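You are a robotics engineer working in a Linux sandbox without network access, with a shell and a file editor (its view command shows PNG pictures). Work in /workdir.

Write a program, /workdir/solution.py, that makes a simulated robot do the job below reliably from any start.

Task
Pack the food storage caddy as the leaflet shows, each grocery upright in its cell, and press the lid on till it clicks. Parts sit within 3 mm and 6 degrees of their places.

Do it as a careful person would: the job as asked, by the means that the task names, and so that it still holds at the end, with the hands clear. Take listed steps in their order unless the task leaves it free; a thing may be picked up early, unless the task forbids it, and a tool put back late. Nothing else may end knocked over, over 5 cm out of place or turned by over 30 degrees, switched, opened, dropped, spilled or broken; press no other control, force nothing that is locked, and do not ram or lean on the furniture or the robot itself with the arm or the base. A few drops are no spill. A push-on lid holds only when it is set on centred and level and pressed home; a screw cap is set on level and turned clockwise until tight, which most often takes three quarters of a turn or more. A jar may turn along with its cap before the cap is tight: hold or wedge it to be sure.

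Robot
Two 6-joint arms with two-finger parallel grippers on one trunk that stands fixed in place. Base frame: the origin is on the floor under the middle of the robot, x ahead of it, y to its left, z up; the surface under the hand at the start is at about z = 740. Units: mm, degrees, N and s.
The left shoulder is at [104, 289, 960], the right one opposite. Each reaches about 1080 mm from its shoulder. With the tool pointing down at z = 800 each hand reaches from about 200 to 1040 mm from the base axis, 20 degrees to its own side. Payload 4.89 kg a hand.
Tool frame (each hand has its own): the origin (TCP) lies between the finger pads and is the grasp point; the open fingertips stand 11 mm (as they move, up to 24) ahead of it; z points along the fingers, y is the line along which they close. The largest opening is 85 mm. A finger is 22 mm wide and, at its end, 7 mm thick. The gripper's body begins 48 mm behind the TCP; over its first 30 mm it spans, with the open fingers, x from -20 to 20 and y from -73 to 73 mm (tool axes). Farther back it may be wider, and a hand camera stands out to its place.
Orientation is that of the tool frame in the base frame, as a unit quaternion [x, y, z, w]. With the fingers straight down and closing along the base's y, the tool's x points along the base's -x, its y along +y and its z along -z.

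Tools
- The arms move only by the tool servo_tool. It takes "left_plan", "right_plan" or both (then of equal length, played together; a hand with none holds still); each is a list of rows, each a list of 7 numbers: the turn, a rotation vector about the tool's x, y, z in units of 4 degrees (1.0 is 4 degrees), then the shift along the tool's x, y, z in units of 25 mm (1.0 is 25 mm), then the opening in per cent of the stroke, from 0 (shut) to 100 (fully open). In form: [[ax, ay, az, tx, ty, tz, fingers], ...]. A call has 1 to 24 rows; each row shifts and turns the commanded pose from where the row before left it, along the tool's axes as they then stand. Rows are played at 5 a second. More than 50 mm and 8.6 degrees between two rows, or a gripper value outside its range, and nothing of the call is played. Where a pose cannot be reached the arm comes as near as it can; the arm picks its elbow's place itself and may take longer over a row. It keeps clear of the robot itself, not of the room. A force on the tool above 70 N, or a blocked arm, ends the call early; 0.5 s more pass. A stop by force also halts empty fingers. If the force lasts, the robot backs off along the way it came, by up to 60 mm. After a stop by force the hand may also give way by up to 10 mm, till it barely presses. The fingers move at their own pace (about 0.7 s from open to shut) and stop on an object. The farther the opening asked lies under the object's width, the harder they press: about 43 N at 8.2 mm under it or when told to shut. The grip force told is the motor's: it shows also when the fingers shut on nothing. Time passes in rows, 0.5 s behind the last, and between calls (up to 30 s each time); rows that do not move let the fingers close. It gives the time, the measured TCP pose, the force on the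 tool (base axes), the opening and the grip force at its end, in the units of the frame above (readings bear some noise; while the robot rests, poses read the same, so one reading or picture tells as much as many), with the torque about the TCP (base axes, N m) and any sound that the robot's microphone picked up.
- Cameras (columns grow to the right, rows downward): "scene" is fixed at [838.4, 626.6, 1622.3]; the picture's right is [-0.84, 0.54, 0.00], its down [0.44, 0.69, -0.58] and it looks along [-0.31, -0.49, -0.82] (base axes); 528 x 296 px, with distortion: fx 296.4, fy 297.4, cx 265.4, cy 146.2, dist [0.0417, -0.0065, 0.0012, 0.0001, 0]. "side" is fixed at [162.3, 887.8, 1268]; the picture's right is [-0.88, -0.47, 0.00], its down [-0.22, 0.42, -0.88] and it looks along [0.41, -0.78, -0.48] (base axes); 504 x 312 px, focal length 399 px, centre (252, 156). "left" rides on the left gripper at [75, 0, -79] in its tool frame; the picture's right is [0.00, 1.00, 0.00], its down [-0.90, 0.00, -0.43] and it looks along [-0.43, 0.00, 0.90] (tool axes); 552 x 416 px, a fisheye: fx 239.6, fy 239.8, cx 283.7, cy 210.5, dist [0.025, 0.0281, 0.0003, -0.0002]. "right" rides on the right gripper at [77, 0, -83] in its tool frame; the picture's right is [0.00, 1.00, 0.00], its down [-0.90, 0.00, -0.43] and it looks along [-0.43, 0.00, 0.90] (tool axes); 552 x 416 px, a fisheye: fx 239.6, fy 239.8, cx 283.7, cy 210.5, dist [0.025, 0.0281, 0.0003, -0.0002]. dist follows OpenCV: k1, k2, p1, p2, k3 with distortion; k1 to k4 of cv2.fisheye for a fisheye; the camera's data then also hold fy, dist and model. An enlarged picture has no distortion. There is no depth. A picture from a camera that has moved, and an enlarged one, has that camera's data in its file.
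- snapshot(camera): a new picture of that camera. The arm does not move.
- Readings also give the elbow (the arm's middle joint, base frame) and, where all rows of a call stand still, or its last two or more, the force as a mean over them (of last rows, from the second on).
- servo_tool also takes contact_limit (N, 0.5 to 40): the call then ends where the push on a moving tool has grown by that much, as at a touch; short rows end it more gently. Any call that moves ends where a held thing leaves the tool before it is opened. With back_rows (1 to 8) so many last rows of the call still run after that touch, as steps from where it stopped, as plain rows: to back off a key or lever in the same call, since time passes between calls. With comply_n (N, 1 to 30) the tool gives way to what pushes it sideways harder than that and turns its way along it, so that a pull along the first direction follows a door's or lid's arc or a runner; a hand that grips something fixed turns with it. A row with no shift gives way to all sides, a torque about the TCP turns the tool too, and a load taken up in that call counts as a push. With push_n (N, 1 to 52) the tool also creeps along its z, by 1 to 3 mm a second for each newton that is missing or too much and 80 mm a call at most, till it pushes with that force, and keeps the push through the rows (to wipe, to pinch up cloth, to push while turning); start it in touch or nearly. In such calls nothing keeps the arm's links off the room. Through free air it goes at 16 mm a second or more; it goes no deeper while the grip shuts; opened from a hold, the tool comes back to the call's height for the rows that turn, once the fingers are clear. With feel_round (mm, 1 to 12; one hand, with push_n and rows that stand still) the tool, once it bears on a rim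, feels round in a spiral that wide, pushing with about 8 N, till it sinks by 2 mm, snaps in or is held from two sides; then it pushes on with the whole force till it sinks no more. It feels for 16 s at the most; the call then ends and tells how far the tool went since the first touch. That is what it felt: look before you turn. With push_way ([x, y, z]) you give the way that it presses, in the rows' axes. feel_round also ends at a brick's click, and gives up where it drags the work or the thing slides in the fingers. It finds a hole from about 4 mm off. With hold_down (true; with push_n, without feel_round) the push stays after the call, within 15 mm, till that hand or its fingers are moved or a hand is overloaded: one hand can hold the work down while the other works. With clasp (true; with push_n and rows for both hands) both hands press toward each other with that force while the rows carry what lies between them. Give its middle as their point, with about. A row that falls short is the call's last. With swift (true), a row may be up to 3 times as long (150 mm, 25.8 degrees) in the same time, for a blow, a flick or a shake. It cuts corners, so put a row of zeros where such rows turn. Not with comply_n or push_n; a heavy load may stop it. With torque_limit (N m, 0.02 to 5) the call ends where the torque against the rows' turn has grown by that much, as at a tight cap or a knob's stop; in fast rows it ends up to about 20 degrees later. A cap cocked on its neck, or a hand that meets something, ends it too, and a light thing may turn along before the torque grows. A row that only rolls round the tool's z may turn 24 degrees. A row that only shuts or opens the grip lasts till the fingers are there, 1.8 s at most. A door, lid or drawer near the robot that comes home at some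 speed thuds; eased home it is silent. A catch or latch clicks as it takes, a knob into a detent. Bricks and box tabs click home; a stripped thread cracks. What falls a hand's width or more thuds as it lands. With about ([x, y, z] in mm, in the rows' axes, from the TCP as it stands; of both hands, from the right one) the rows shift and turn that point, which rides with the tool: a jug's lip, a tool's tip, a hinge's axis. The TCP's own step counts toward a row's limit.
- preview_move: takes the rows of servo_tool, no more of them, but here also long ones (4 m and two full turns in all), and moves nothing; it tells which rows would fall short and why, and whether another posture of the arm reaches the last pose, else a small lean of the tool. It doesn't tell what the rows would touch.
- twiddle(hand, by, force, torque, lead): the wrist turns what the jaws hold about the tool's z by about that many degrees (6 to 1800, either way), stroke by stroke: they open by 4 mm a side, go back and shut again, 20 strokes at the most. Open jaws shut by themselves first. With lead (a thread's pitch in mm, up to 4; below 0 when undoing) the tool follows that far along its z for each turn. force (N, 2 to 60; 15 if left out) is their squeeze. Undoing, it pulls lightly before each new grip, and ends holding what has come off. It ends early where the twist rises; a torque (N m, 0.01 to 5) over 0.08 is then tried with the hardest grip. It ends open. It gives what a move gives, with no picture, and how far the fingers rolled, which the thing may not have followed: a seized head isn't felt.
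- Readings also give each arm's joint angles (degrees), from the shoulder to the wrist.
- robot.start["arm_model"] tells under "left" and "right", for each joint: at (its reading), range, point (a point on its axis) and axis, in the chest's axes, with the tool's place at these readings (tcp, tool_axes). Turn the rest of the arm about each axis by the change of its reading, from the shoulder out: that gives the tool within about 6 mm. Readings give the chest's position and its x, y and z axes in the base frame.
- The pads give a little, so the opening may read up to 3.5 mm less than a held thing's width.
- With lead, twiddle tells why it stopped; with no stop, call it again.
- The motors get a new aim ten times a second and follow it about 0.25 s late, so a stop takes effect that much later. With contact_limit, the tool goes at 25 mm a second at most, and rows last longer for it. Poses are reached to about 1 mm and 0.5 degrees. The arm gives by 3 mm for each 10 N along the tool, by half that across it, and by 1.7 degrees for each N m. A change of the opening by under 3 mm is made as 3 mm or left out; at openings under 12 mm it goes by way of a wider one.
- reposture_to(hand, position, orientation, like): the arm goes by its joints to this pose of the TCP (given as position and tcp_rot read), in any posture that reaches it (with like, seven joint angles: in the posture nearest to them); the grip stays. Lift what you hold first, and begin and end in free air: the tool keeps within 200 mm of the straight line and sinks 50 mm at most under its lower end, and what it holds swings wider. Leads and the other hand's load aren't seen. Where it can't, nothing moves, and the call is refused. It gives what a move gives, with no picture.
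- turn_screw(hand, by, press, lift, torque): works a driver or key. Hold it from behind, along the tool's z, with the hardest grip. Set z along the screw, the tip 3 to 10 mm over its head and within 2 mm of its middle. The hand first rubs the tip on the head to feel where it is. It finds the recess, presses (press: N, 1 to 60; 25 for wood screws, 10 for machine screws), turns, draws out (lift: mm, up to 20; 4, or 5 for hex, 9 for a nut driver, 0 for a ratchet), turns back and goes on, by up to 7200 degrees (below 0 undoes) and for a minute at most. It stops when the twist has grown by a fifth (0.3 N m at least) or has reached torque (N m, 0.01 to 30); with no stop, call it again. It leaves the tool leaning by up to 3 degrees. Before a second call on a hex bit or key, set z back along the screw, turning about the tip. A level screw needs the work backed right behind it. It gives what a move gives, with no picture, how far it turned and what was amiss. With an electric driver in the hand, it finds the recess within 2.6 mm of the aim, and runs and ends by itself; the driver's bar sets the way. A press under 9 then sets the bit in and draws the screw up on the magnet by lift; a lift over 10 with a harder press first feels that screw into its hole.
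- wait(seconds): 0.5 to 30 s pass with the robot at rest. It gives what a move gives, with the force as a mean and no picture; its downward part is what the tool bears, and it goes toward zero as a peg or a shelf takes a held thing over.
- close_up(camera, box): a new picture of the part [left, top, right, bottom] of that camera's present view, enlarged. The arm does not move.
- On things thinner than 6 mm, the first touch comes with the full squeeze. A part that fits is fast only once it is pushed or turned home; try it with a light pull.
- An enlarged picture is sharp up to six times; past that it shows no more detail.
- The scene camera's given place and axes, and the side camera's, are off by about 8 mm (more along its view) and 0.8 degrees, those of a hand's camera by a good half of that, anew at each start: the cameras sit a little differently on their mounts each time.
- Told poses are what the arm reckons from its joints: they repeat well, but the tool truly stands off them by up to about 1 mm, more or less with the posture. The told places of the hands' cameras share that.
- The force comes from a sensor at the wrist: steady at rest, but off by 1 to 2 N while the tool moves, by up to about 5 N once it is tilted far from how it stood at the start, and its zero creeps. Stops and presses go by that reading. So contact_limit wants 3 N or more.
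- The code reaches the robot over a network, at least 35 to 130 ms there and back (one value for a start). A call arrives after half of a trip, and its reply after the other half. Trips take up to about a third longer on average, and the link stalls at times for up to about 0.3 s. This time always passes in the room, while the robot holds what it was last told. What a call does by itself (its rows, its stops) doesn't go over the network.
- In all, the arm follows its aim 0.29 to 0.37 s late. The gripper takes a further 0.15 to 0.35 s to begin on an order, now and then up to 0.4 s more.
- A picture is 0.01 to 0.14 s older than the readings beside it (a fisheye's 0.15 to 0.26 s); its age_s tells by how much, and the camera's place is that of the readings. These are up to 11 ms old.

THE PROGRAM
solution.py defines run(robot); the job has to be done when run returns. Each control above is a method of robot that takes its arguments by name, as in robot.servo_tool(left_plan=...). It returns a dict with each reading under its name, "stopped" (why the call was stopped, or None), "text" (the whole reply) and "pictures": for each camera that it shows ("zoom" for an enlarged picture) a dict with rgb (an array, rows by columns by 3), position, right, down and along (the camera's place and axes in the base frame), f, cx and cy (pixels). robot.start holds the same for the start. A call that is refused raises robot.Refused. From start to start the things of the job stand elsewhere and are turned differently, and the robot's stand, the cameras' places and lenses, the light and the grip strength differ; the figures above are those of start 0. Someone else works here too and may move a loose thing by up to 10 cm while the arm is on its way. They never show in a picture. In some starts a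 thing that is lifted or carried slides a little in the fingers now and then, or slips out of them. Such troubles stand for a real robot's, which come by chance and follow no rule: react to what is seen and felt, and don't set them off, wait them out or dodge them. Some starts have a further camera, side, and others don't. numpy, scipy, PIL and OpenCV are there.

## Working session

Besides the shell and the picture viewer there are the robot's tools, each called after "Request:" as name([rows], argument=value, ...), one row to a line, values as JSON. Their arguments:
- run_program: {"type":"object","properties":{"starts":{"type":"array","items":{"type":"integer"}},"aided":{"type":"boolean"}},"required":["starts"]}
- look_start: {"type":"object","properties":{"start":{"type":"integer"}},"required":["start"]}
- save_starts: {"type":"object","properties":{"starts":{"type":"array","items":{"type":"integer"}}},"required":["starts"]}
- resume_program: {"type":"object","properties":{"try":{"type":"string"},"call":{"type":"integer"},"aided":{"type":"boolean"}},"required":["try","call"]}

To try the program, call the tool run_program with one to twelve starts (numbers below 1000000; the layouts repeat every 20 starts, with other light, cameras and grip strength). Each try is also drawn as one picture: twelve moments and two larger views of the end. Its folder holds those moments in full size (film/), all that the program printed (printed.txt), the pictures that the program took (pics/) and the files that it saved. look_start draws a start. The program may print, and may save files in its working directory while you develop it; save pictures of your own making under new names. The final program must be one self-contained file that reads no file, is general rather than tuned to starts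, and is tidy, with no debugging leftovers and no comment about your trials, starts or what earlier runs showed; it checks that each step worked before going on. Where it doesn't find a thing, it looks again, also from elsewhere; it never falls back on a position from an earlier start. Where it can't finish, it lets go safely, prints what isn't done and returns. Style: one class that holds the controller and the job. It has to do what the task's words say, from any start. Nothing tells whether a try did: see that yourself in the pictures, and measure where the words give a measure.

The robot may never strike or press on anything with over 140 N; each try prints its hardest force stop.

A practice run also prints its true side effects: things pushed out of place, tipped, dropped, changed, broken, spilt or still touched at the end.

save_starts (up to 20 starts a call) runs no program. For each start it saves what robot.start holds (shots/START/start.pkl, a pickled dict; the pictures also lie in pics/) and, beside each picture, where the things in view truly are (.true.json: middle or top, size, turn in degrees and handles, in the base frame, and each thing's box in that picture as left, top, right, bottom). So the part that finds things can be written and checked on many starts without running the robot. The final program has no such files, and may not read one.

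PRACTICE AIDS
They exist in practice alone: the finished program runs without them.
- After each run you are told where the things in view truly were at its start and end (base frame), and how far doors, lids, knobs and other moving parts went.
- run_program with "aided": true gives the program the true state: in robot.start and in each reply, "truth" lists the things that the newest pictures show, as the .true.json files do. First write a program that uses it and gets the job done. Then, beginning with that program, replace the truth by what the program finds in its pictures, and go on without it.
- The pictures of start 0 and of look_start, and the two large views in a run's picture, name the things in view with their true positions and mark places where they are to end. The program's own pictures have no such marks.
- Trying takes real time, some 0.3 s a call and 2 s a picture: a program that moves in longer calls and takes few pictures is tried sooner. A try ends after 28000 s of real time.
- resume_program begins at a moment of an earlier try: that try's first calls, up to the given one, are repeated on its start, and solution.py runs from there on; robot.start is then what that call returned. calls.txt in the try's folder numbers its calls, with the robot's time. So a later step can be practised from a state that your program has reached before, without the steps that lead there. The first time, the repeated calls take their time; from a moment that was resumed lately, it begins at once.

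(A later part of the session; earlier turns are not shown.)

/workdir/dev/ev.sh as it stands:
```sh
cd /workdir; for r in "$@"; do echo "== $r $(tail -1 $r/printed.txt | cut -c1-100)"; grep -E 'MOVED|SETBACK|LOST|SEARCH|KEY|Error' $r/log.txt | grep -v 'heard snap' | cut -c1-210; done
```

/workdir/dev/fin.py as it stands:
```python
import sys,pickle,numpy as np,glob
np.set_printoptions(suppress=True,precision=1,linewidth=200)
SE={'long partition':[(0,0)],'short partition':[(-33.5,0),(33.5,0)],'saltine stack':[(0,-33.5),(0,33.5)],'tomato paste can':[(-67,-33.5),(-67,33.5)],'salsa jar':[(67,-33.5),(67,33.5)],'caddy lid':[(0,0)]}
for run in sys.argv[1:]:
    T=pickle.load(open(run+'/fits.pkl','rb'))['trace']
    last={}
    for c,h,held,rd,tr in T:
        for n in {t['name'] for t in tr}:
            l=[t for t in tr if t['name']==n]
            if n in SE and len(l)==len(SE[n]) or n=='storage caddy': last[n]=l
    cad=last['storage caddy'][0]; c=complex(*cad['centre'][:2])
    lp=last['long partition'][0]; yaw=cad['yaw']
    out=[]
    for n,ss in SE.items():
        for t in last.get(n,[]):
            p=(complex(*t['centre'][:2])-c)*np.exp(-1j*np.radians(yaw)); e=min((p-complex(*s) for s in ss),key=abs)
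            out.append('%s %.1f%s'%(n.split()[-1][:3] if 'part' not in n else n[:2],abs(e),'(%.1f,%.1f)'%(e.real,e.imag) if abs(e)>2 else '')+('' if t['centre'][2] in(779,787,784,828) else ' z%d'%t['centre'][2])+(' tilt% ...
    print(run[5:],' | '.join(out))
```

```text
truly, at the start (base frame, mm): storage caddy middle [543.0, 1.0, 770.0], turned -82.0 degrees; long partition middle [762.0, 328.0, 780.0], turned -91.0 degrees; short partition middle [727.0, 329.0, 780.0], turned -91.0 degrees; short partition middle [692.0, 330.0, 780.0], turned -91.0 degrees; tomato paste can middle [489.0, -168.0, 783.0], turned -71.0 degrees; tomato paste can middle [627.0, -185.0, 783.0], turned 45.0 degrees; saltine stack middle [719.0, -220.0, 783.0], turned -110.0 degrees; saltine stack middle [714.0, -90.0, 783.0], turned 1.0 degrees; salsa jar middle [823.0, -223.0, 780.0], turned 167.0 degrees; salsa jar middle [377.0, -173.0, 780.0], turned 117.0 degrees; caddy lid middle [431.0, 290.0, 777.0], turned 149.0 degrees; mild sauce bottle middle [719.0, 493.0, 799.0], turned -80.0 degrees; hot sauce bottle middle [637.0, 493.0, 799.0], turned -105.0 degrees; partition block middle [726.0, 329.0, 748.0], turned -91.0 degrees; medium sauce bottle middle [555.0, 493.0, 799.0], turned -115.0 degrees; hot sauce bottle middle [719.0, 575.0, 799.0], turned -15.0 degrees
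truly, at the end (base frame, mm): storage caddy middle [543.0, 1.0, 770.0], turned -82.0 degrees; long partition middle [542.0, 1.0, 779.0], turned 98.0 degrees; short partition middle [548.0, -32.0, 779.0], turned -172.0 degrees; short partition middle [538.0, 34.0, 779.0], turned -172.0 degrees; tomato paste can middle [567.0, 72.0, 787.0], turned -62.0 degrees; tomato paste can middle [501.0, 61.0, 787.0], turned 9.0 degrees; saltine stack middle [574.0, 5.0, 787.0], turned -82.0 degrees; saltine stack middle [510.0, -5.0, 787.0], turned 8.0 degrees; salsa jar middle [519.0, -71.0, 784.0], turned -142.0 degrees; salsa jar middle [585.0, -61.0, 784.0], turned 80.0 degrees; caddy lid middle [543.0, 1.0, 828.0], turned 98.0 degrees; mild sauce bottle middle [555.0, 575.0, 799.0], turned -55.0 degrees; price ticket middle [482.0, 575.0, 770.0], turned -90.0 degrees; medium sauce bottle middle [555.0, 493.0, 799.0], turned -115.0 degrees; price ticket middle [482.0, 497.0, 770.0], turned -90.0 degrees; hot sauce bottle middle [555.0, 657.0, 799.0], turned -45.0 degrees
truly, parts that move: yellow mailer left back ear turns from 90 (shut) to 0 (open) degrees: 0 at the start, 0 to 0 on the way, 0 at the end; yellow mailer left outer wall turns from 90 (shut) to 0 (open) degrees: 0 at the start, 0 to 0 on the way, 0 at the end; yellow mailer left wall top turns from 90 (shut) to 0 (open) degrees: 0 at the start, 0 to 0 on the way, 0 at the end; yellow mailer left lid wing turns from 90 (shut) to 0 (open) degrees: 0 at the start, 0 to 0 on the way, 0 at the end; yellow mailer left inner wall turns from 90 (shut) to 0 (open) degrees: 0 at the start, 0 to 0 on the way, 0 at the end
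Setback: the jar is not where it was.
Looking for the jar.
The caddy is packed and its lid has clicked.

start 19: the program ran to its end; ended at 532 s after 343 calls; force stops 0; side effects: none; picture: runs/017_start19/film.png
truly, at the start (base frame, mm): storage caddy middle [645.0, 97.0, 770.0], turned -90.0 degrees; long partition middle [818.0, 365.0, 780.0], turned -96.0 degrees; short partition middle [784.0, 368.0, 780.0], turned -96.0 degrees; short partition middle [749.0, 371.0, 780.0], turned -96.0 degrees; tomato paste can middle [490.0, -42.0, 783.0], turned -46.0 degrees; tomato paste can middle [797.0, -258.0, 783.0], turned -60.0 degrees; saltine stack middle [773.0, -66.0, 783.0], turned -28.0 degrees; saltine stack middle [767.0, 113.0, 783.0], turned 172.0 degrees; salsa jar middle [511.0, -172.0, 780.0], turned -18.0 degrees; salsa jar middle [648.0, -177.0, 780.0], turned 80.0 degrees; caddy lid middle [511.0, 350.0, 777.0], turned -137.0 degrees; medium sauce bottle middle [655.0, 543.0, 799.0], turned -115.0 degrees; sardine tin middle [612.0, -335.0, 750.0], turned -2.0 degrees; hot sauce bottle middle [737.0, 543.0, 799.0], turned -105.0 degrees; price ticket middle [582.0, 547.0, 770.0], turned -90.0 degrees; partition block middle [782.0, 368.0, 748.0], turned -96.0 degrees
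truly, at the end (base frame, mm): storage caddy middle [646.0, 95.0, 770.0], turned -90.0 degrees; long partition middle [647.0, 96.0, 779.0], turned 90.0 degrees; short partition middle [647.0, 62.0, 779.0], turned -180.0 degrees; short partition middle [646.0, 129.0, 779.0], turned -180.0 degrees; tomato paste can middle [678.0, 162.0, 787.0], turned -1.0 degrees; tomato paste can middle [614.0, 161.0, 787.0], turned -106.0 degrees; saltine stack middle [680.0, 95.0, 787.0], turned 0.0 degrees; saltine stack middle [613.0, 94.0, 787.0], turned -180.0 degrees; salsa jar middle [680.0, 28.0, 784.0], turned -63.0 degrees; salsa jar middle [614.0, 27.0, 784.0], turned 125.0 degrees; caddy lid middle [646.0, 95.0, 828.0], turned 90.0 degrees; price ticket middle [582.0, 547.0, 770.0], turned -90.0 degrees; price ticket middle [582.0, 625.0, 770.0], turned -90.0 degrees; yellow mailer left outer wall middle [464.0, -505.0, 741.0], turned to 0.0 degrees (shut 90.0, open 0.0); yellow mailer middle [464.0, -640.0, 741.0], turned -90.0 degrees; yellow mailer left front ear middle [372.0, -513.0, 741.0], turned to -0.0 degrees (shut 90.0, open 0.0)
truly, parts that move: yellow mailer left outer wall turns from 90 (shut) to 0 (open) degrees: 0 at the start, 0 to 0 on the way, 0 at the end; yellow mailer left front ear turns from 90 (shut) to 0 (open) degrees: -0 at the start, -0 to -0 on the way, -0 at the end; yellow mailer left wall top turns from 90 (shut) to 0 (open) degrees: 0 at the start, 0 to 0 on the way, 0 at the end; yellow mailer front wall turns from 90 (shut) to 0 (open) degrees: 0 at the start, 0 to 0 on the way, 0 at the end; yellow mailer left lid wing turns from 90 (shut) to 0 (open) degrees: 0 at the start, 0 to 0 on the way, 0 at the end; yellow mailer left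 inner wall turns from 90 (shut) to 0 (open) degrees: 0 at the start, 0 to 0 on the way, 0 at the end; yellow mailer left back ear turns from 90 (shut) to 0 (open) degrees: 0 at the start, 0 to 0 on the way, 0 at the end
The caddy is packed and its lid has clicked.

start 20: the program ran to its end; ended at 987 s after 597 calls; force stops 0; side effects: none; picture: runs/017_start20/film.png
truly, at the start (base frame, mm): storage caddy middle [510.0, 126.0, 770.0], turned -90.0 degrees; long partition middle [741.0, 366.0, 780.0], turned -100.0 degrees; short partition middle [707.0, 372.0, 780.0], turned -100.0 degrees; short partition middle [672.0, 378.0, 780.0], turned -100.0 degrees; tomato paste can middle [374.0, -102.0, 783.0], turned -31.0 degrees; tomato paste can middle [708.0, 162.0, 783.0], turned 86.0 degrees; saltine stack middle [538.0, -113.0, 783.0], turned 111.0 degrees; saltine stack middle [639.0, 64.0, 783.0], turned -75.0 degrees; salsa jar middle [671.0, -156.0, 780.0], turned -50.0 degrees; salsa jar middle [758.0, -187.0, 780.0], turned 96.0 degrees; caddy lid middle [444.0, 375.0, 777.0], turned 79.0 degrees; hot sauce bottle middle [637.0, 543.0, 799.0], turned -105.0 degrees; medium sauce bottle middle [555.0, 543.0, 799.0], turned -115.0 degrees; mild sauce bottle middle [719.0, 543.0, 799.0], turned -80.0 degrees; medium sauce bottle middle [637.0, 625.0, 799.0], turned -30.0 degrees; mild sauce bottle middle [555.0, 625.0, 799.0], turned -55.0 degrees
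truly, at the end (base frame, mm): storage caddy middle [511.0, 126.0, 770.0], turned -90.0 degrees; long partition middle [511.0, 126.0, 779.0], turned 90.0 degrees; short partition middle [511.0, 160.0, 779.0], turned -180.0 degrees; short partition middle [511.0, 93.0, 779.0], turned -180.0 degrees; tomato paste can middle [478.0, 192.0, 787.0], turned -75.0 degrees; tomato paste can middle [544.0, 194.0, 787.0], turned -94.0 degrees; saltine stack middle [546.0, 127.0, 787.0], turned 0.0 degrees; saltine stack middle [477.0, 126.0, 787.0], turned -90.0 degrees; salsa jar middle [479.0, 58.0, 784.0], turned -5.0 degrees; salsa jar middle [544.0, 59.0, 784.0], turned 52.0 degrees; caddy lid middle [511.0, 126.0, 828.0], turned -90.0 degrees; medium sauce bottle middle [555.0, 543.0, 799.0], turned -115.0 degrees; price ticket middle [482.0, 547.0, 770.0], turned -90.0 degrees; mild sauce bottle middle [555.0, 625.0, 799.0], turned -55.0 degrees; price ticket middle [482.0, 625.0, 770.0], turned -90.0 degrees; hot sauce bottle middle [555.0, 707.0, 799.0], turned -45.0 degrees
truly, parts that move: yellow mailer left back ear turns from 90 (shut) to 0 (open) degrees: 0 at the start, 0 to 0 on the way, 0 at the end; yellow mailer back wall turns from 90 (shut) to 0 (open) degrees: -0 at the start, -0 to -0 on the way, -0 at the end; yellow mailer left outer wall turns from 90 (shut) to 0 (open) degrees: 0 at the start, 0 to 0 on the way, 0 at the end; yellow mailer left lid wing turns from 90 (shut) to 0 (open) degrees: 0 at the start, 0 to 0 on the way, 0 at the end; yellow mailer left inner wall turns from 90 (shut) to 0 (open) degrees: 0 at the start, 0 to 0 on the way, 0 at the end; yellow mailer left wall top turns from 90 (shut) to 0 (open) degrees: 0 at the start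, 0 to 0 on the way, 0 at the end; yellow mailer lid turns from 90 (shut) to 0 (open) degrees: -0 at the start, -0 to -0 on the way, -0 at the end; yellow mailer front wall turns from 90 (shut) to 0 (open) degrees: 0 at the start, 0 to 0 on the way, 0 at the end
Setback: the saltine stack is not where it was.
Looking for the saltine stack.
Setback: the saltine stack slipped out of the fingers.
Looking for the saltine stack.
Setback: the can slipped out of the fingers.
Looking for the can.
Setback: the can is not seen in its place.
Looking for the can.
The caddy is packed and its lid has clicked.

start 21: the program ran to its end; ended at 482 s after 354 calls; force stops 0; side effects: none; picture: runs/017_start21/film.png
truly, at the start (base frame, mm): storage caddy middle [529.0, 31.0, 770.0], turned -27.0 degrees; long partition middle [775.0, 336.0, 780.0], turned -71.0 degrees; short partition middle [742.0, 325.0, 780.0], turned -71.0 degrees; short partition middle [709.0, 314.0, 780.0], turned -71.0 degrees; tomato paste can middle [782.0, -53.0, 783.0], turned -156.0 degrees; tomato paste can middle [805.0, -177.0, 783.0], turned 112.0 degrees; saltine stack middle [595.0, -171.0, 783.0], turned -94.0 degrees; saltine stack middle [711.0, 91.0, 783.0], turned -174.0 degrees; salsa jar middle [902.0, -237.0, 780.0], turned 114.0 degrees; salsa jar middle [549.0, -250.0, 780.0], turned -13.0 degrees; caddy lid middle [476.0, 326.0, 777.0], turned -27.0 degrees; sardine tin middle [562.0, -385.0, 750.0], turned -2.0 degrees; medium sauce bottle middle [605.0, 493.0, 799.0], turned -115.0 degrees; partition block middle [741.0, 325.0, 748.0], turned -71.0 degrees; price ticket middle [532.0, 497.0, 770.0], turned -90.0 degrees; hot sauce bottle middle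 [687.0, 493.0, 799.0], turned -105.0 degrees
truly, at the end (base frame, mm): storage caddy middle [524.0, 19.0, 770.0], turned -24.0 degrees; long partition middle [525.0, 18.0, 779.0], turned -25.0 degrees; short partition middle [744.0, 326.0, 780.0], turned -71.0 degrees; short partition middle [392.0, -176.0, 741.0], turned 179.0 degrees; tomato paste can middle [782.0, -53.0, 783.0], turned -156.0 degrees; tomato paste can middle [805.0, -177.0, 783.0], turned 112.0 degrees; saltine stack middle [595.0, -171.0, 783.0], turned -94.0 degrees; saltine stack middle [711.0, 91.0, 783.0], turned -174.0 degrees; salsa jar middle [902.0, -237.0, 780.0], turned 114.0 degrees; salsa jar middle [549.0, -250.0, 780.0], turned -13.0 degrees; caddy lid middle [476.0, 326.0, 777.0], turned -27.0 degrees; price ticket middle [532.0, 575.0, 770.0], turned -90.0 degrees; price ticket middle [532.0, 497.0, 770.0], turned -90.0 degrees; mild sauce bottle middle [605.0, 575.0, 799.0], turned -55.0 degrees; price ticket middle [532.0, 653.0, 770.0], turned -90.0 degrees; medium sauce bottle middle [605.0, 493.0, 799.0], turned -115.0 degrees
truly, parts that move: yellow mailer left outer wall turns from 90 (shut) to 0 (open) degrees: 0 at the start, 0 to 0 on the way, 0 at the end; yellow mailer left wall top turns from 90 (shut) to 0 (open) degrees: 0 at the start, 0 to 0 on the way, 0 at the end; yellow mailer left back ear turns from 90 (shut) to 0 (open) degrees: 0 at the start, 0 to 0 on the way, 0 at the end; yellow mailer left inner wall turns from 90 (shut) to 0 (open) degrees: 0 at the start, 0 to 0 on the way, 0 at the end; yellow mailer left front ear turns from 90 (shut) to 0 (open) degrees: -0 at the start, -0 to -0 on the way, -0 at the end
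Setback: the short partition slipped out of the fingers.
Looking for the short partition.
Setback: the left hand did not get through (stopped in row 4 (left hand): the force on the tool changed by as much as was asked).
Setback: the left hand did not get through (stopped in row 2 (left hand): the force on the tool changed by as much as was asked).
Setback: the left hand did not get through (stopped in row 4 (left hand): the force on the tool changed by as much as was asked).
Setback: the left hand did not get through (stopped in row 3 (left hand): the force on the tool changed by as much as was asked).
Setback: the left hand did not get through (stopped in row 4 (left hand): the force on the tool changed by as much as was asked).
Setback: the left hand did not get through (stopped in row 4 (left hand): the force on the tool changed by as much as was asked).
Setback: the left hand did not get through (stopped in row 3 (left hand): the force on the tool changed by as much as was asked).
Setback: the left hand did not get through (stopped in row 2 (left hand): the force on the tool changed by as much as was asked).
Setback: the left hand did not get through (stopped in row 3 (left hand): the force on the tool changed by as much as was asked).
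Setback: the left hand did not get through (stopped in row 3 (left hand): the force on the tool changed by as much as was asked).
Setback: the left hand did not get through (stopped in row 2 (left hand): the force on the tool changed by as much as was asked).
Stopped: the short partition could not be put in its place. Not done: short partition, short partition, saltine stack, saltine stack, can, can, jar, jar, lid.

start 22: the program ran to its end; ended at 509 s after 343 calls; force stops 0; side effects: none; picture: runs/017_start22/film.png
truly, at the start (base frame, mm): storage caddy middle [576.0, -38.0, 770.0], turned -172.0 degrees; long partition middle [765.0, 233.0, 780.0], turned -95.0 degrees; short partition middle [730.0, 236.0, 780.0], turned -95.0 degrees; short partition middle [695.0, 239.0, 780.0], turned -95.0 degrees; tomato paste can middle [755.0, -15.0, 783.0], turned -28.0 degrees; tomato paste can middle [743.0, -376.0, 783.0], turned -105.0 degrees; saltine stack middle [670.0, -274.0, 783.0], turned -19.0 degrees; saltine stack middle [546.0, -266.0, 783.0], turned 41.0 degrees; salsa jar middle [743.0, -221.0, 780.0], turned 91.0 degrees; salsa jar middle [444.0, -322.0, 780.0], turned 163.0 degrees; caddy lid middle [437.0, 180.0, 777.0], turned 88.0 degrees; hot sauce bottle middle [687.0, 443.0, 799.0], turned -105.0 degrees; medium sauce bottle middle [605.0, 443.0, 799.0], turned -115.0 degrees; partition block middle [728.0, 236.0, 748.0], turned -95.0 degrees; mild sauce bottle middle [769.0, 443.0, 799.0], turned -80.0 degrees; price ticket middle [532.0, 447.0, 770.0], turned -90.0 degrees
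truly, at the end (base frame, mm): storage caddy middle [577.0, -38.0, 770.0], turned -172.0 degrees; long partition middle [578.0, -39.0, 779.0], turned -172.0 degrees; short partition middle [610.0, -34.0, 779.0], turned 98.0 degrees; short partition middle [544.0, -43.0, 779.0], turned 98.0 degrees; tomato paste can middle [648.0, -62.0, 787.0], turned -64.0 degrees; tomato paste can middle [638.0, 6.0, 787.0], turned -51.0 degrees; saltine stack middle [581.0, -71.0, 787.0], turned -81.0 degrees; saltine stack middle [572.0, -6.0, 787.0], turned -82.0 degrees; salsa jar middle [505.0, -15.0, 784.0], turned 55.0 degrees; salsa jar middle [516.0, -82.0, 784.0], turned -143.0 degrees; caddy lid middle [577.0, -38.0, 828.0], turned 8.0 degrees; price ticket middle [532.0, 525.0, 770.0], turned -90.0 degrees; price ticket middle [532.0, 603.0, 770.0], turned -90.0 degrees; mild sauce bottle middle [605.0, 525.0, 799.0], turned -55.0 degrees; hot sauce bottle middle [605.0, 607.0, 799.0], turned -45.0 degrees; price ticket middle [532.0, 447.0, 770.0], turned -90.0 degrees
truly, parts that move: yellow mailer left wall top turns from 90 (shut) to 0 (open) degrees: 0 at the start, 0 to 0 on the way, 0 at the end; yellow mailer left inner wall turns from 90 (shut) to 0 (open) degrees: 0 at the start, 0 to 0 on the way, 0 at the end; yellow mailer left outer wall turns from 90 (shut) to 0 (open) degrees: 0 at the start, 0 to 0 on the way, 0 at the end; yellow mailer left back ear turns from 90 (shut) to 0 (open) degrees: 0 at the start, 0 to 0 on the way, 0 at the end; yellow mailer left front ear turns from 90 (shut) to 0 (open) degrees: -0 at the start, -0 to -0 on the way, -0 at the end; yellow mailer left lid wing turns from 90 (shut) to 0 (open) degrees: 0 at the start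, 0 to 0 on the way, 0 at the end
The caddy is packed and its lid has clicked.

start 23: the program ran to its end; ended at 583 s after 383 calls; force stops 0; side effects: none; picture: runs/017_start23/film.png
truly, at the start (base frame, mm): storage caddy middle [671.0, 39.0, 770.0], turned -17.0 degrees; long partition middle [796.0, 286.0, 780.0], turned -101.0 degrees; short partition middle [761.0, 293.0, 780.0], turned -101.0 degrees; short partition middle [727.0, 300.0, 780.0], turned -101.0 degrees; tomato paste can middle [621.0, -115.0, 783.0], turned -7.0 degrees; tomato paste can middle [681.0, -315.0, 783.0], turned -29.0 degrees; saltine stack middle [788.0, -327.0, 783.0], turned 165.0 degrees; saltine stack middle [516.0, -177.0, 783.0], turned -167.0 degrees; salsa jar middle [724.0, -133.0, 780.0], turned -73.0 degrees; salsa jar middle [497.0, 18.0, 780.0], turned 49.0 degrees; caddy lid middle [523.0, 304.0, 777.0], turned -31.0 degrees; partition block middle [759.0, 293.0, 748.0], turned -101.0 degrees; medium sauce bottle middle [605.0, 493.0, 799.0], turned -115.0 degrees; hot sauce bottle middle [687.0, 493.0, 799.0], turned -105.0 degrees; price ticket middle [532.0, 497.0, 770.0], turned -90.0 degrees; sardine tin middle [562.0, -385.0, 750.0], turned -2.0 degrees
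truly, at the end (base frame, mm): storage caddy middle [671.0, 39.0, 770.0], turned -17.0 degrees; long partition middle [670.0, 40.0, 779.0], turned 163.0 degrees; short partition middle [702.0, 30.0, 779.0], turned -107.0 degrees; short partition middle [638.0, 50.0, 779.0], turned -107.0 degrees; tomato paste can middle [617.0, 91.0, 787.0], turned -69.0 degrees; tomato paste can middle [599.0, 27.0, 787.0], turned 4.0 degrees; saltine stack middle [680.0, 71.0, 787.0], turned -108.0 degrees; saltine stack middle [661.0, 7.0, 787.0], turned -107.0 degrees; salsa jar middle [744.0, 51.0, 784.0], turned -46.0 degrees; salsa jar middle [724.0, -13.0, 784.0], turned -13.0 degrees; caddy lid middle [671.0, 39.0, 828.0], turned -17.0 degrees; price ticket middle [532.0, 575.0, 770.0], turned -90.0 degrees; price ticket middle [532.0, 497.0, 770.0], turned -90.0 degrees; mild sauce bottle middle [605.0, 575.0, 799.0], turned -55.0 degrees; medium sauce bottle middle [605.0, 493.0, 799.0], turned -115.0 degrees; price ticket middle [532.0, 653.0, 770.0], turned -90.0 degrees
truly, parts that move: yellow mailer left outer wall turns from 90 (shut) to 0 (open) degrees: 0 at the start, 0 to 0 on the way, 0 at the end; yellow mailer left wall top turns from 90 (shut) to 0 (open) degrees: 0 at the start, 0 to 0 on the way, 0 at the end; yellow mailer left back ear turns from 90 (shut) to 0 (open) degrees: 0 at the start, 0 to 0 on the way, 0 at the end; yellow mailer left inner wall turns from 90 (shut) to 0 (open) degrees: 0 at the start, 0 to 0 on the way, 0 at the end; yellow mailer left front ear turns from 90 (shut) to 0 (open) degrees: -0 at the start, -0 to -0 on the way, -0 at the end; yellow mailer left lid wing turns from 90 (shut) to 0 (open) degrees: 0 at the start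, 0 to 0 on the way, 0 at the end
Setback: the can slipped out of the fingers.
Looking for the can.
The caddy is packed and its lid has clicked.

start 24: the program ran to its end; ended at 527 s after 349 calls; force stops 0; side effects: none; picture: runs/017_start24/film.png
truly, at the start (base frame, mm): storage caddy middle [634.0, 131.0, 770.0], turned 4.0 degrees; long partition middle [753.0, 330.0, 780.0], turned -96.0 degrees; short partition middle [718.0, 333.0, 780.0], turned -96.0 degrees; short partition middle [684.0, 337.0, 780.0], turned -96.0 degrees; tomato paste can middle [535.0, -156.0, 783.0], turned 5.0 degrees; tomato paste can middle [317.0, -27.0, 783.0], turned -125.0 degrees; saltine stack middle [532.0, -64.0, 783.0], turned 127.0 degrees; saltine stack middle [443.0, -83.0, 783.0], turned -34.0 degrees; salsa jar middle [668.0, -235.0, 780.0], turned 43.0 degrees; salsa jar middle [625.0, -68.0, 780.0], turned 171.0 degrees; caddy lid middle [459.0, 351.0, 777.0], turned -52.0 degrees; partition block middle [717.0, 334.0, 748.0], turned -96.0 degrees; hot sauce bottle middle [637.0, 543.0, 799.0], turned -105.0 degrees; medium sauce bottle middle [555.0, 543.0, 799.0], turned -115.0 degrees; mild sauce bottle middle [719.0, 543.0, 799.0], turned -80.0 degrees; price ticket middle [482.0, 547.0, 770.0], turned -90.0 degrees
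truly, at the end (base frame, mm): storage caddy middle [634.0, 131.0, 770.0], turned 4.0 degrees; long partition middle [634.0, 131.0, 779.0], turned -176.0 degrees; short partition middle [601.0, 128.0, 779.0], turned 94.0 degrees; short partition middle [668.0, 134.0, 779.0], turned 94.0 degrees; tomato paste can middle [566.0, 158.0, 787.0], turned -36.0 degrees; tomato paste can middle [571.0, 93.0, 787.0], turned -76.0 degrees; saltine stack middle [636.0, 98.0, 787.0], turned 4.0 degrees; saltine stack middle [632.0, 164.0, 787.0], turned -86.0 degrees; salsa jar middle [699.0, 169.0, 784.0], turned 91.0 degrees; salsa jar middle [703.0, 103.0, 784.0], turned 131.0 degrees; caddy lid middle [634.0, 131.0, 828.0], turned 4.0 degrees; medium sauce bottle middle [555.0, 543.0, 799.0], turned -115.0 degrees; price ticket middle [482.0, 547.0, 770.0], turned -90.0 degrees; mild sauce bottle middle [555.0, 625.0, 799.0], turned -55.0 degrees; price ticket middle [482.0, 625.0, 770.0], turned -90.0 degrees; hot sauce bottle middle [555.0, 707.0, 799.0], turned -45.0 degrees
truly, parts that move: yellow mailer left back ear turns from 90 (shut) to 0 (open) degrees: 0 at the start, 0 to 0 on the way, 0 at the end; yellow mailer back wall turns from 90 (shut) to 0 (open) degrees: -0 at the start, -0 to -0 on the way, -0 at the end; yellow mailer left outer wall turns from 90 (shut) to 0 (open) degrees: 0 at the start, 0 to 0 on the way, 0 at the end; yellow mailer left lid wing turns from 90 (shut) to 0 (open) degrees: 0 at the start, 0 to 0 on the way, 0 at the end; yellow mailer left inner wall turns from 90 (shut) to 0 (open) degrees: 0 at the start, 0 to 0 on the way, 0 at the end; yellow mailer left wall top turns from 90 (shut) to 0 (open) degrees: 0 at the start,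 0 to 0 on the way, 0 at the end
The caddy is packed and its lid has clicked.

start 25: the program ran to its end; ended at 563 s after 376 calls; force stops 0; side effects: none; picture: runs/017_start25/film.png
truly, at the start (base frame, mm): storage caddy middle [528.0, -1.0, 770.0], turned 95.0 degrees; long partition middle [738.0, 246.0, 780.0], turned -91.0 degrees; short partition middle [703.0, 246.0, 780.0], turned -91.0 degrees; short partition middle [668.0, 247.0, 780.0], turned -91.0 degrees; tomato paste can middle [742.0, -282.0, 783.0], turned 79.0 degrees; tomato paste can middle [638.0, -202.0, 783.0], turned -156.0 degrees; saltine stack middle [396.0, -294.0, 783.0], turned -87.0 degrees; saltine stack middle [787.0, -155.0, 783.0], turned -50.0 degrees; salsa jar middle [739.0, -23.0, 780.0], turned 23.0 degrees; salsa jar middle [553.0, -310.0, 780.0], turned 82.0 degrees; caddy lid middle [500.0, 262.0, 777.0], turned -71.0 degrees; partition block middle [702.0, 246.0, 748.0], turned -91.0 degrees; medium sauce bottle middle [605.0, 443.0, 799.0], turned -115.0 degrees; hot sauce bottle middle [687.0, 443.0, 799.0], turned -105.0 degrees; mild sauce bottle middle [769.0, 443.0, 799.0], turned -80.0 degrees; price ticket middle [532.0, 447.0, 770.0], turned -90.0 degrees
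truly, at the end (base frame, mm): storage caddy middle [529.0, 0.0, 770.0], turned 95.0 degrees; long partition middle [529.0, -1.0, 779.0], turned 95.0 degrees; short partition middle [526.0, 33.0, 779.0], turned -175.0 degrees; short partition middle [532.0, -34.0, 779.0], turned -175.0 degrees; tomato paste can middle [569.0, -65.0, 787.0], turned 39.0 degrees; tomato paste can middle [502.0, -69.0, 787.0], turned -41.0 degrees; saltine stack middle [561.0, 2.0, 787.0], turned -85.0 degrees; saltine stack middle [495.0, -3.0, 787.0], turned -85.0 degrees; salsa jar middle [556.0, 69.0, 784.0], turned 72.0 degrees; salsa jar middle [490.0, 64.0, 784.0], turned 42.0 degrees; caddy lid middle [529.0, 0.0, 828.0], turned -86.0 degrees; price ticket middle [532.0, 525.0, 770.0], turned -90.0 degrees; price ticket middle [532.0, 603.0, 770.0], turned -90.0 degrees; mild sauce bottle middle [605.0, 525.0, 799.0], turned -55.0 degrees; hot sauce bottle middle [605.0, 607.0, 799.0], turned -45.0 degrees; price ticket middle [532.0, 447.0, 770.0], turned -90.0 degrees
truly, parts that move: yellow mailer left wall top turns from 90 (shut) to 0 (open) degrees: 0 at the start, 0 to 0 on the way, 0 at the end; yellow mailer left inner wall turns from 90 (shut) to 0 (open) degrees: 0 at the start, 0 to 0 on the way, 0 at the end; yellow mailer left outer wall turns from 90 (shut) to 0 (open) degrees: 0 at the start, 0 to 0 on the way, 0 at the end; yellow mailer left back ear turns from 90 (shut) to 0 (open) degrees: 0 at the start, 0 to 0 on the way, 0 at the end; yellow mailer left front ear turns from 90 (shut) to 0 (open) degrees: -0 at the start, -0 to -0 on the way, -0 at the end; yellow mailer left lid wing turns from 90 (shut) to 0 (open) degrees: 0 at the start, 0 to 0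 on the way, 0 at the end
Setback: the can is not where it was.
Looking for the can.
The caddy is packed and its lid has clicked.

start 26: the program ran to its end; ended at 624 s after 423 calls; force stops 0; side effects: none; picture: runs/017_start26/film.png
truly, at the start (base frame, mm): storage caddy middle [800.0, -70.0, 770.0], turned -99.0 degrees; long partition middle [904.0, 227.0, 780.0], turned -89.0 degrees; short partition middle [869.0, 226.0, 780.0], turned -89.0 degrees; short partition middle [834.0, 225.0, 780.0], turned -89.0 degrees; tomato paste can middle [684.0, 111.0, 783.0], turned -156.0 degrees; tomato paste can middle [922.0, -265.0, 783.0], turned -63.0 degrees; saltine stack middle [597.0, -339.0, 783.0], turned -75.0 degrees; saltine stack middle [626.0, 9.0, 783.0], turned 6.0 degrees; salsa jar middle [692.0, -253.0, 780.0], turned 144.0 degrees; salsa jar middle [573.0, -180.0, 780.0], turned 75.0 degrees; caddy lid middle [601.0, 271.0, 777.0], turned -168.0 degrees; price ticket middle [632.0, 447.0, 770.0], turned -90.0 degrees; medium sauce bottle middle [705.0, 443.0, 799.0], turned -115.0 degrees; sardine tin middle [662.0, -435.0, 750.0], turned -2.0 degrees; hot sauce bottle middle [787.0, 443.0, 799.0], turned -105.0 degrees; price ticket middle [632.0, 525.0, 770.0], turned -90.0 degrees
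truly, at the end (base frame, mm): storage caddy middle [802.0, -71.0, 770.0], turned -99.0 degrees; long partition middle [802.0, -70.0, 779.0], turned -99.0 degrees; short partition middle [796.0, -103.0, 779.0], turned -9.0 degrees; short partition middle [807.0, -37.0, 779.0], turned -9.0 degrees; tomato paste can middle [779.0, 0.0, 787.0], turned 151.0 degrees; tomato paste can middle [847.0, -8.0, 787.0], turned -27.0 degrees; saltine stack middle [835.0, -77.0, 787.0], turned -99.0 degrees; saltine stack middle [769.0, -66.0, 787.0], turned -9.0 degrees; salsa jar middle [759.0, -132.0, 784.0], turned 180.0 degrees; salsa jar middle [824.0, -143.0, 784.0], turned 22.0 degrees; caddy lid middle [802.0, -71.0, 828.0], turned -99.0 degrees; yellow mailer left front ear middle [423.0, -612.0, 741.0], turned to -0.0 degrees (shut 90.0, open 0.0); yellow mailer left wall top middle [514.0, -570.0, 741.0], turned to 0.0 degrees (shut 90.0, open 0.0); yellow mailer left inner wall middle [514.0, -536.0, 741.0], turned to 0.0 degrees (shut 90.0, open 0.0); yellow mailer left outer wall middle [514.0, -605.0, 741.0], turned to 0.0 degrees (shut 90.0, open 0.0); price ticket middle [632.0, 525.0, 770.0], turned -90.0 degrees
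truly, parts that move: yellow mailer left front ear turns from 90 (shut) to 0 (open) degrees: -0 at the start, -0 to -0 on the way, -0 at the end; yellow mailer left wall top turns from 90 (shut) to 0 (open) degrees: 0 at the start, 0 to 0 on the way, 0 at the end; yellow mailer left inner wall turns from 90 (shut) to 0 (open) degrees: 0 at the start, 0 to 0 on the way, 0 at the end; yellow mailer left outer wall turns from 90 (shut) to 0 (open) degrees: 0 at the start, 0 to 0 on the way, 0 at the end; yellow mailer left back ear turns from 90 (shut) to 0 (open) degrees: 0 at the start, 0 to 0 on the way, 0 at the end; yellow mailer left lid wing turns from 90 (shut) to 0 (open) degrees: 0 at the start, 0 to 0 on the way, 0 at the end
Setback: the short partition slipped out of the fingers.
Looking for the short partition.
Setback: the saltine stack is not where it was.
Looking for the saltine stack.
The caddy is packed and its lid has clicked.
```

```bash
cd /workdir && python dev/fin.py runs/017_start{16,18,19,20,22,23,24,25,26}; sh dev/ev.sh runs/017_start{20,23,26}; echo; grep -n -B12 -A3 'LOST' runs/017_start3/log.txt | cut -c1-230 | head -40; grep -E 'LOCATE' runs/017_start3/log.txt | head -8
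```

```text
017_start16 lo 1.0 | sh 0.4 | sh 0.4 | sta 2.3(0.4,-2.2) | sta 1.3 | can 0.2 | can 1.8 | jar 1.0 | jar 0.6 | lid 0.0
017_start18 lo 0.0 | sh 0.6 | sh 0.6 | sta 1.5 | sta 0.8 | can 1.7 | can 1.2 | jar 0.9 | jar 1.1 | lid 0.0
017_start19 lo 1.4 | sh 1.1 | sh 0.5 | sta 0.5 | sta 1.1 | can 1.5 | can 1.8 | jar 0.5 | jar 1.8 | lid 0.0
017_start20 lo 0.0 | sh 0.5 | sh 0.5 | sta 1.8 | sta 0.5 | can 1.1 | can 1.1 | jar 1.8 | jar 0.5 | lid 0.0
017_start22 lo 1.4 | sh 0.7 | sh 0.4 | sta 0.7 | sta 1.2 | can 0.2 | can 1.7 | jar 1.3 | jar 1.7 | lid 0.0
017_start23 lo 1.4 | sh 1.3 | sh 1.5 | sta 0.8 | sta 0.2 | can 0.5 | can 1.9 | jar 1.0 | jar 1.3 | lid 0.0
017_start24 lo 0.0 | sh 0.8 | sh 0.9 | sta 0.5 | sta 0.5 | can 2.1(1.0,-1.8) | can 1.5 | jar 0.5 | jar 0.8 | lid 0.0
017_start25 lo 1.0 | sh 0.4 | sh 0.6 | sta 1.7 | sta 0.6 | can 1.4 | can 0.9 | jar 0.9 | jar 0.3 | lid 0.0
017_start26 lo 1.0 | sh 1.3 | sh 0.9 | sta 0.8 | sta 0.3 | can 0.6 | can 2.5(-2.3,1.1) | jar 0.6 | jar 0.8 | lid 0.0
== runs/017_start20 The caddy is packed and its lid has clicked.
[74]    MOVED long partition [511. 125. 783.] yaw 90.0 tilt 0 nearest before 333 tool at [510.5 124.4 885.2]
[101]    MOVED short partition [511. 159. 783.] yaw -180.0 tilt 0 nearest before 272 tool at [511.5 158.6 885.8]
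[129]    MOVED short partition [510.  92. 783.] yaw -180.0 tilt 1 nearest before 67 tool at [510.7  91.9 886.7]
[168]    MOVED saltine stack [ 506. -186.  783.] yaw 112.0 tilt 0 nearest before 80 tool at [ 538.4 -113.5  917.7]
[169] SETBACK the saltine stack is not where it was
[170] SEARCH saltine stack [ 537.74 -112.46  740.34]
[206] SEARCHED saltine stack standing [ 505. -186.  785.] tilt 0 err [ 1.  0. -2.] true tilt 0
[215]    MOVED saltine stack [ 528. -252.  765.] yaw 109.0 tilt 90 nearest before 72 tool at [ 504.6 -186.1  842.2]
[215]    LOST [ 505.44 -186.18  947.95] [ 504.7 -186.2  947.2] stopped in row 4 (left hand): the held thing left the tool; the commanded pose is now the measured one 39.2 None
[215] SETBACK the saltine stack slipped out of the fingers
[215] SEARCH saltine stack [ 504.54 -186.23  864.25]
[251] SEARCHED saltine stack fallen [ 527. -251.  766.] tilt 90 err [-0. -0. -2.] true tilt 90
[263]    MOVED saltine stack [ 480.   -3. 1008.] yaw -90.0 tilt 45 nearest before 256 tool at [ 450.4  560.6 1100.7]
[331]    MOVED tomato paste can [660.  97. 766.] yaw 144.0 tilt 90 nearest before 83 tool at [707.6 161.4 946.8]
[331]    KEY heard thud
[331]    LOST [544.29 192.63 947.48] [639.3 174.4 947.3] stopped in row 3 (left hand): the held thing left the tool; the commanded pose is now the measured one 41.2 thud
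[331] SETBACK the can slipped out of the fingers
[331] SEARCH can [639.43 174.59 864.82]
[359] SEARCHED can fallen [658.  95. 769.] tilt 86 err [ 2.  2. -3.] true tilt 90
[368]    MOVED tomato paste can [ 480.    0. 1006.] yaw 138.0 tilt 50 nearest before 267 tool at [ 450.7 -561.3 1100.6]
[397] SETBACK the can is not seen in its place
[398] SEARCH can [543.33 192.9  744.05]
[477] SEARCHED can fallen [545. 194. 790.] tilt 2 err [-1. -0. -3.] true tilt 0
== runs/017_start23 The caddy is packed and its lid has clicked.
[75]    MOVED long partition [671.  39. 781.] yaw 163.0 tilt 0 nearest before 277 tool at [671.9  38.7 883.6]
[104]    MOVED short partition [639.  49. 779.] yaw -107.0 tilt 0 nearest before 266 tool at [639.   49.3 882.2]
[132]    MOVED short partition [702.  30. 779.] yaw -107.0 tilt 0 nearest before 66 tool at [702.   30.5 877.7]
[209]    MOVED tomato paste can [ 668. -295.  783.] yaw -18.0 tilt 0 nearest before 24 tool at [ 680.  -315.5  945.4]
[209]    KEY heard thud
[209]    LOST [595.82  27.31 947.48] [ 648.3 -185.7  946.8] stopped in row 4 (right hand): the held thing left the tool; the commanded pose is now the measured one 42.8 thud
[209] SETBACK the can slipped out of the fingers
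[209] SEARCH can [ 648.96 -185.64  864.32]
[237] SEARCHED can standing [ 669. -296.  783.] tilt 0 err [-1.  1. -0.] true tilt 0
== runs/017_start26 The caddy is packed and its lid has clicked.
[77]    MOVED long partition [801. -70. 783.] yaw -99.0 tilt 0 nearest before 314 tool at [800.7 -65.8 888.1]
[94]    LOST [832.   227.92 948.51] [832.5 226.9 922.8] stopped in row 4 (left hand): the held thing left the tool; the commanded pose is now the measured one 0.0 None
[94] SETBACK the short partition slipped out of the fingers
[94] SEARCH short partition [832.35 223.78 844.28]
[122] SEARCHED short partition fallen [837. 226. 777.] tilt 4 err [-2. -1.  3.] true tilt 5
[127]    MOVED partition block [874. 226. 748.] yaw -89.0 tilt 0 nearest before 7 tool at [834.3 227.9 820.6]
[142]    MOVED short partition [806. -38. 785.] yaw -9.0 tilt 2 nearest before 265 tool at [805.5 -37.6 883.4]
[172]    MOVED short partition [ 794. -104.  785.] yaw -9.0 tilt 0 nearest before 66 tool at [ 787.2 -104.5  886.2]
[214]    MOVED saltine stack [ 652. -349.  783.] yaw -78.0 tilt 0 nearest before 56 tool at [ 596.4 -336.2  916.5]
[215] SETBACK the saltine stack is not where it was
[216] SEARCH saltine stack [ 597.48 -338.81  740.12]
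[253] SEARCHED saltine stack standing [ 652. -351.  784.] tilt 0 err [-0.  2. -1.] true tilt 0

94-[107]  FIT 16 caddy  sup 0.98 d [-0.2 -0.3  0.2] [0.1 0.  0.2] at [670.3  39.3 739.2] true-est(tool) [ 0.1 -0.8 -0.8] yaw 0.2 tilt 0
95-[108]  FIT 17 short partition  sup 0.96 d [ 0.4 -0.3 -0.4] [-0.1  0.1 -0.1] at [638.7  49.6 742.8] true-est(tool) [ 0.5 -0.5 -1.3] yaw 0.3 tilt 0
96-[108] RESULT short partition True [ 0.44 -0.29 -0.43] [-0.14  0.17 -0.1 ]
97-[109]   mv l [651.5  88.  910. ] yaw 72.8  e [0.1 0.8 0.1] [ 0.1  0.2 -0. ] F [0.0, -0.6, -0.5] w 84.8 0.0 t 177.8 
98-[109]  plan short partition [761. 285.] -> [702.29  29.44] cost 1.14 left take 78 lean 0
99-[110]   mv l [769.3 324.1 918.7] yaw 78.0 {'opening': 85.3} e [-0.   0.7  1.2] [-0.2  0.1  0. ] F [-0.2, -0.7, -0.2] w 84.8 0.0 t 180.1 
100-[111]  FIT 18 short partition  sup 0.96 d [ 7.9  3.7 -0.3] [2.8 0.  0.8] at [759.1 293.4 744.7] true-est(tool) [ 0.  -0.3 -0.4] yaw 0.2 tilt 3
101-[112]   mv l [766.8 332.7 850.7] yaw 78.8 {'opening': 85.3} e [0.  1.4 1.4] [-0.2  0.1 -0.2] F [-0.3, -0.7, 0.0] w 84.8 0.1 t 181.9 
102-[113]  FIT 19 short partition  sup 0.96 d [-0.2 -0.2 -0.5] [2.8 0.  0.3] at [759.2 293.2 744.2] true-est(tool) [-0.1 -0.  -0.9] yaw -0.1 tilt 3
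103-[114]   mv l [759.2 293.2 850.7] yaw 79.1 {'opening': 20} e [0.3 1.  1.2] [-0.2  0.  -0. ] F [0.2, -0.2, -0.3] w 19.6 0.0 t 183.8 
104-[115]   mv l [759.2 293.2 823.7] yaw 79.1 {'contact_limit': 6} e [0.3 0.7 0.9] [-0.2  0.  -0. ] F [-0.2, -0.7, -0.2] w 19.6 0.1 t 186.0 
105-[116]   mv l [759.2 293.2 823.7] yaw 79.1 {'opening': 0} e [0.3 0.5 0.9] [-0.2  0.   0.1] F [0.8, -0.7, 0.0] w 2.8 23.6 t 188.3 
106:[117]    LOST [759.23 293.22 843.74] [758.8 293.5 843.5] None 0.0 None
107-[117] SETBACK the short partition slipped out of the fingers
108-[118]   mv l [759.2 293.2 910. ] yaw 79.1  e [ 0.3  0.4 63.6] [-0.2  0.  -0. ] F [-0.1, -0.1, -0.1] w 0.0 22.8 t 190.0 STOP stopped in row 1 (left hand): the held thing left the tool; the commanded pose is now the measured one
109-[118]    TEXT stopped in row 1 (left hand): the held thing left the tool; the commanded pose is now the measured one
[133]  LOCATE 0 short partition 0.17 [762. 491. 808.] tilt 87 err [  -3. -197.  -28.] true tilt 1
[182]  LOCATE 1 short partition 0.07 [509.  -0. 766.] tilt 167 err [130.  49.  13.] true tilt 0
[196]  LOCATE 2 short partition 0.13 [640.  49. 778.] tilt 3 err [-1.  0.  1.] true tilt 0
[247]  LOCATE 3 short partition 0.07 [509.  -0. 767.] tilt 166 err [130.  49.  12.] true tilt 0
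[261]  LOCATE 4 short partition 0.13 [640.  49. 777.] tilt 3 err [-1.  0.  2.] true tilt 0
[312]  LOCATE 5 short partition 0.07 [772. 532. 778.] tilt 42 err [ -13. -238.    2.] true tilt 1
[327]  LOCATE 6 short partition 0.18 [681. 682. 794.] tilt 102 err [  78. -388.  -14.] true tilt 1
[377]  LOCATE 7 short partition 0.07 [777. 535. 777.] tilt 36 err [ -18. -241.    3.] true tilt 1
```

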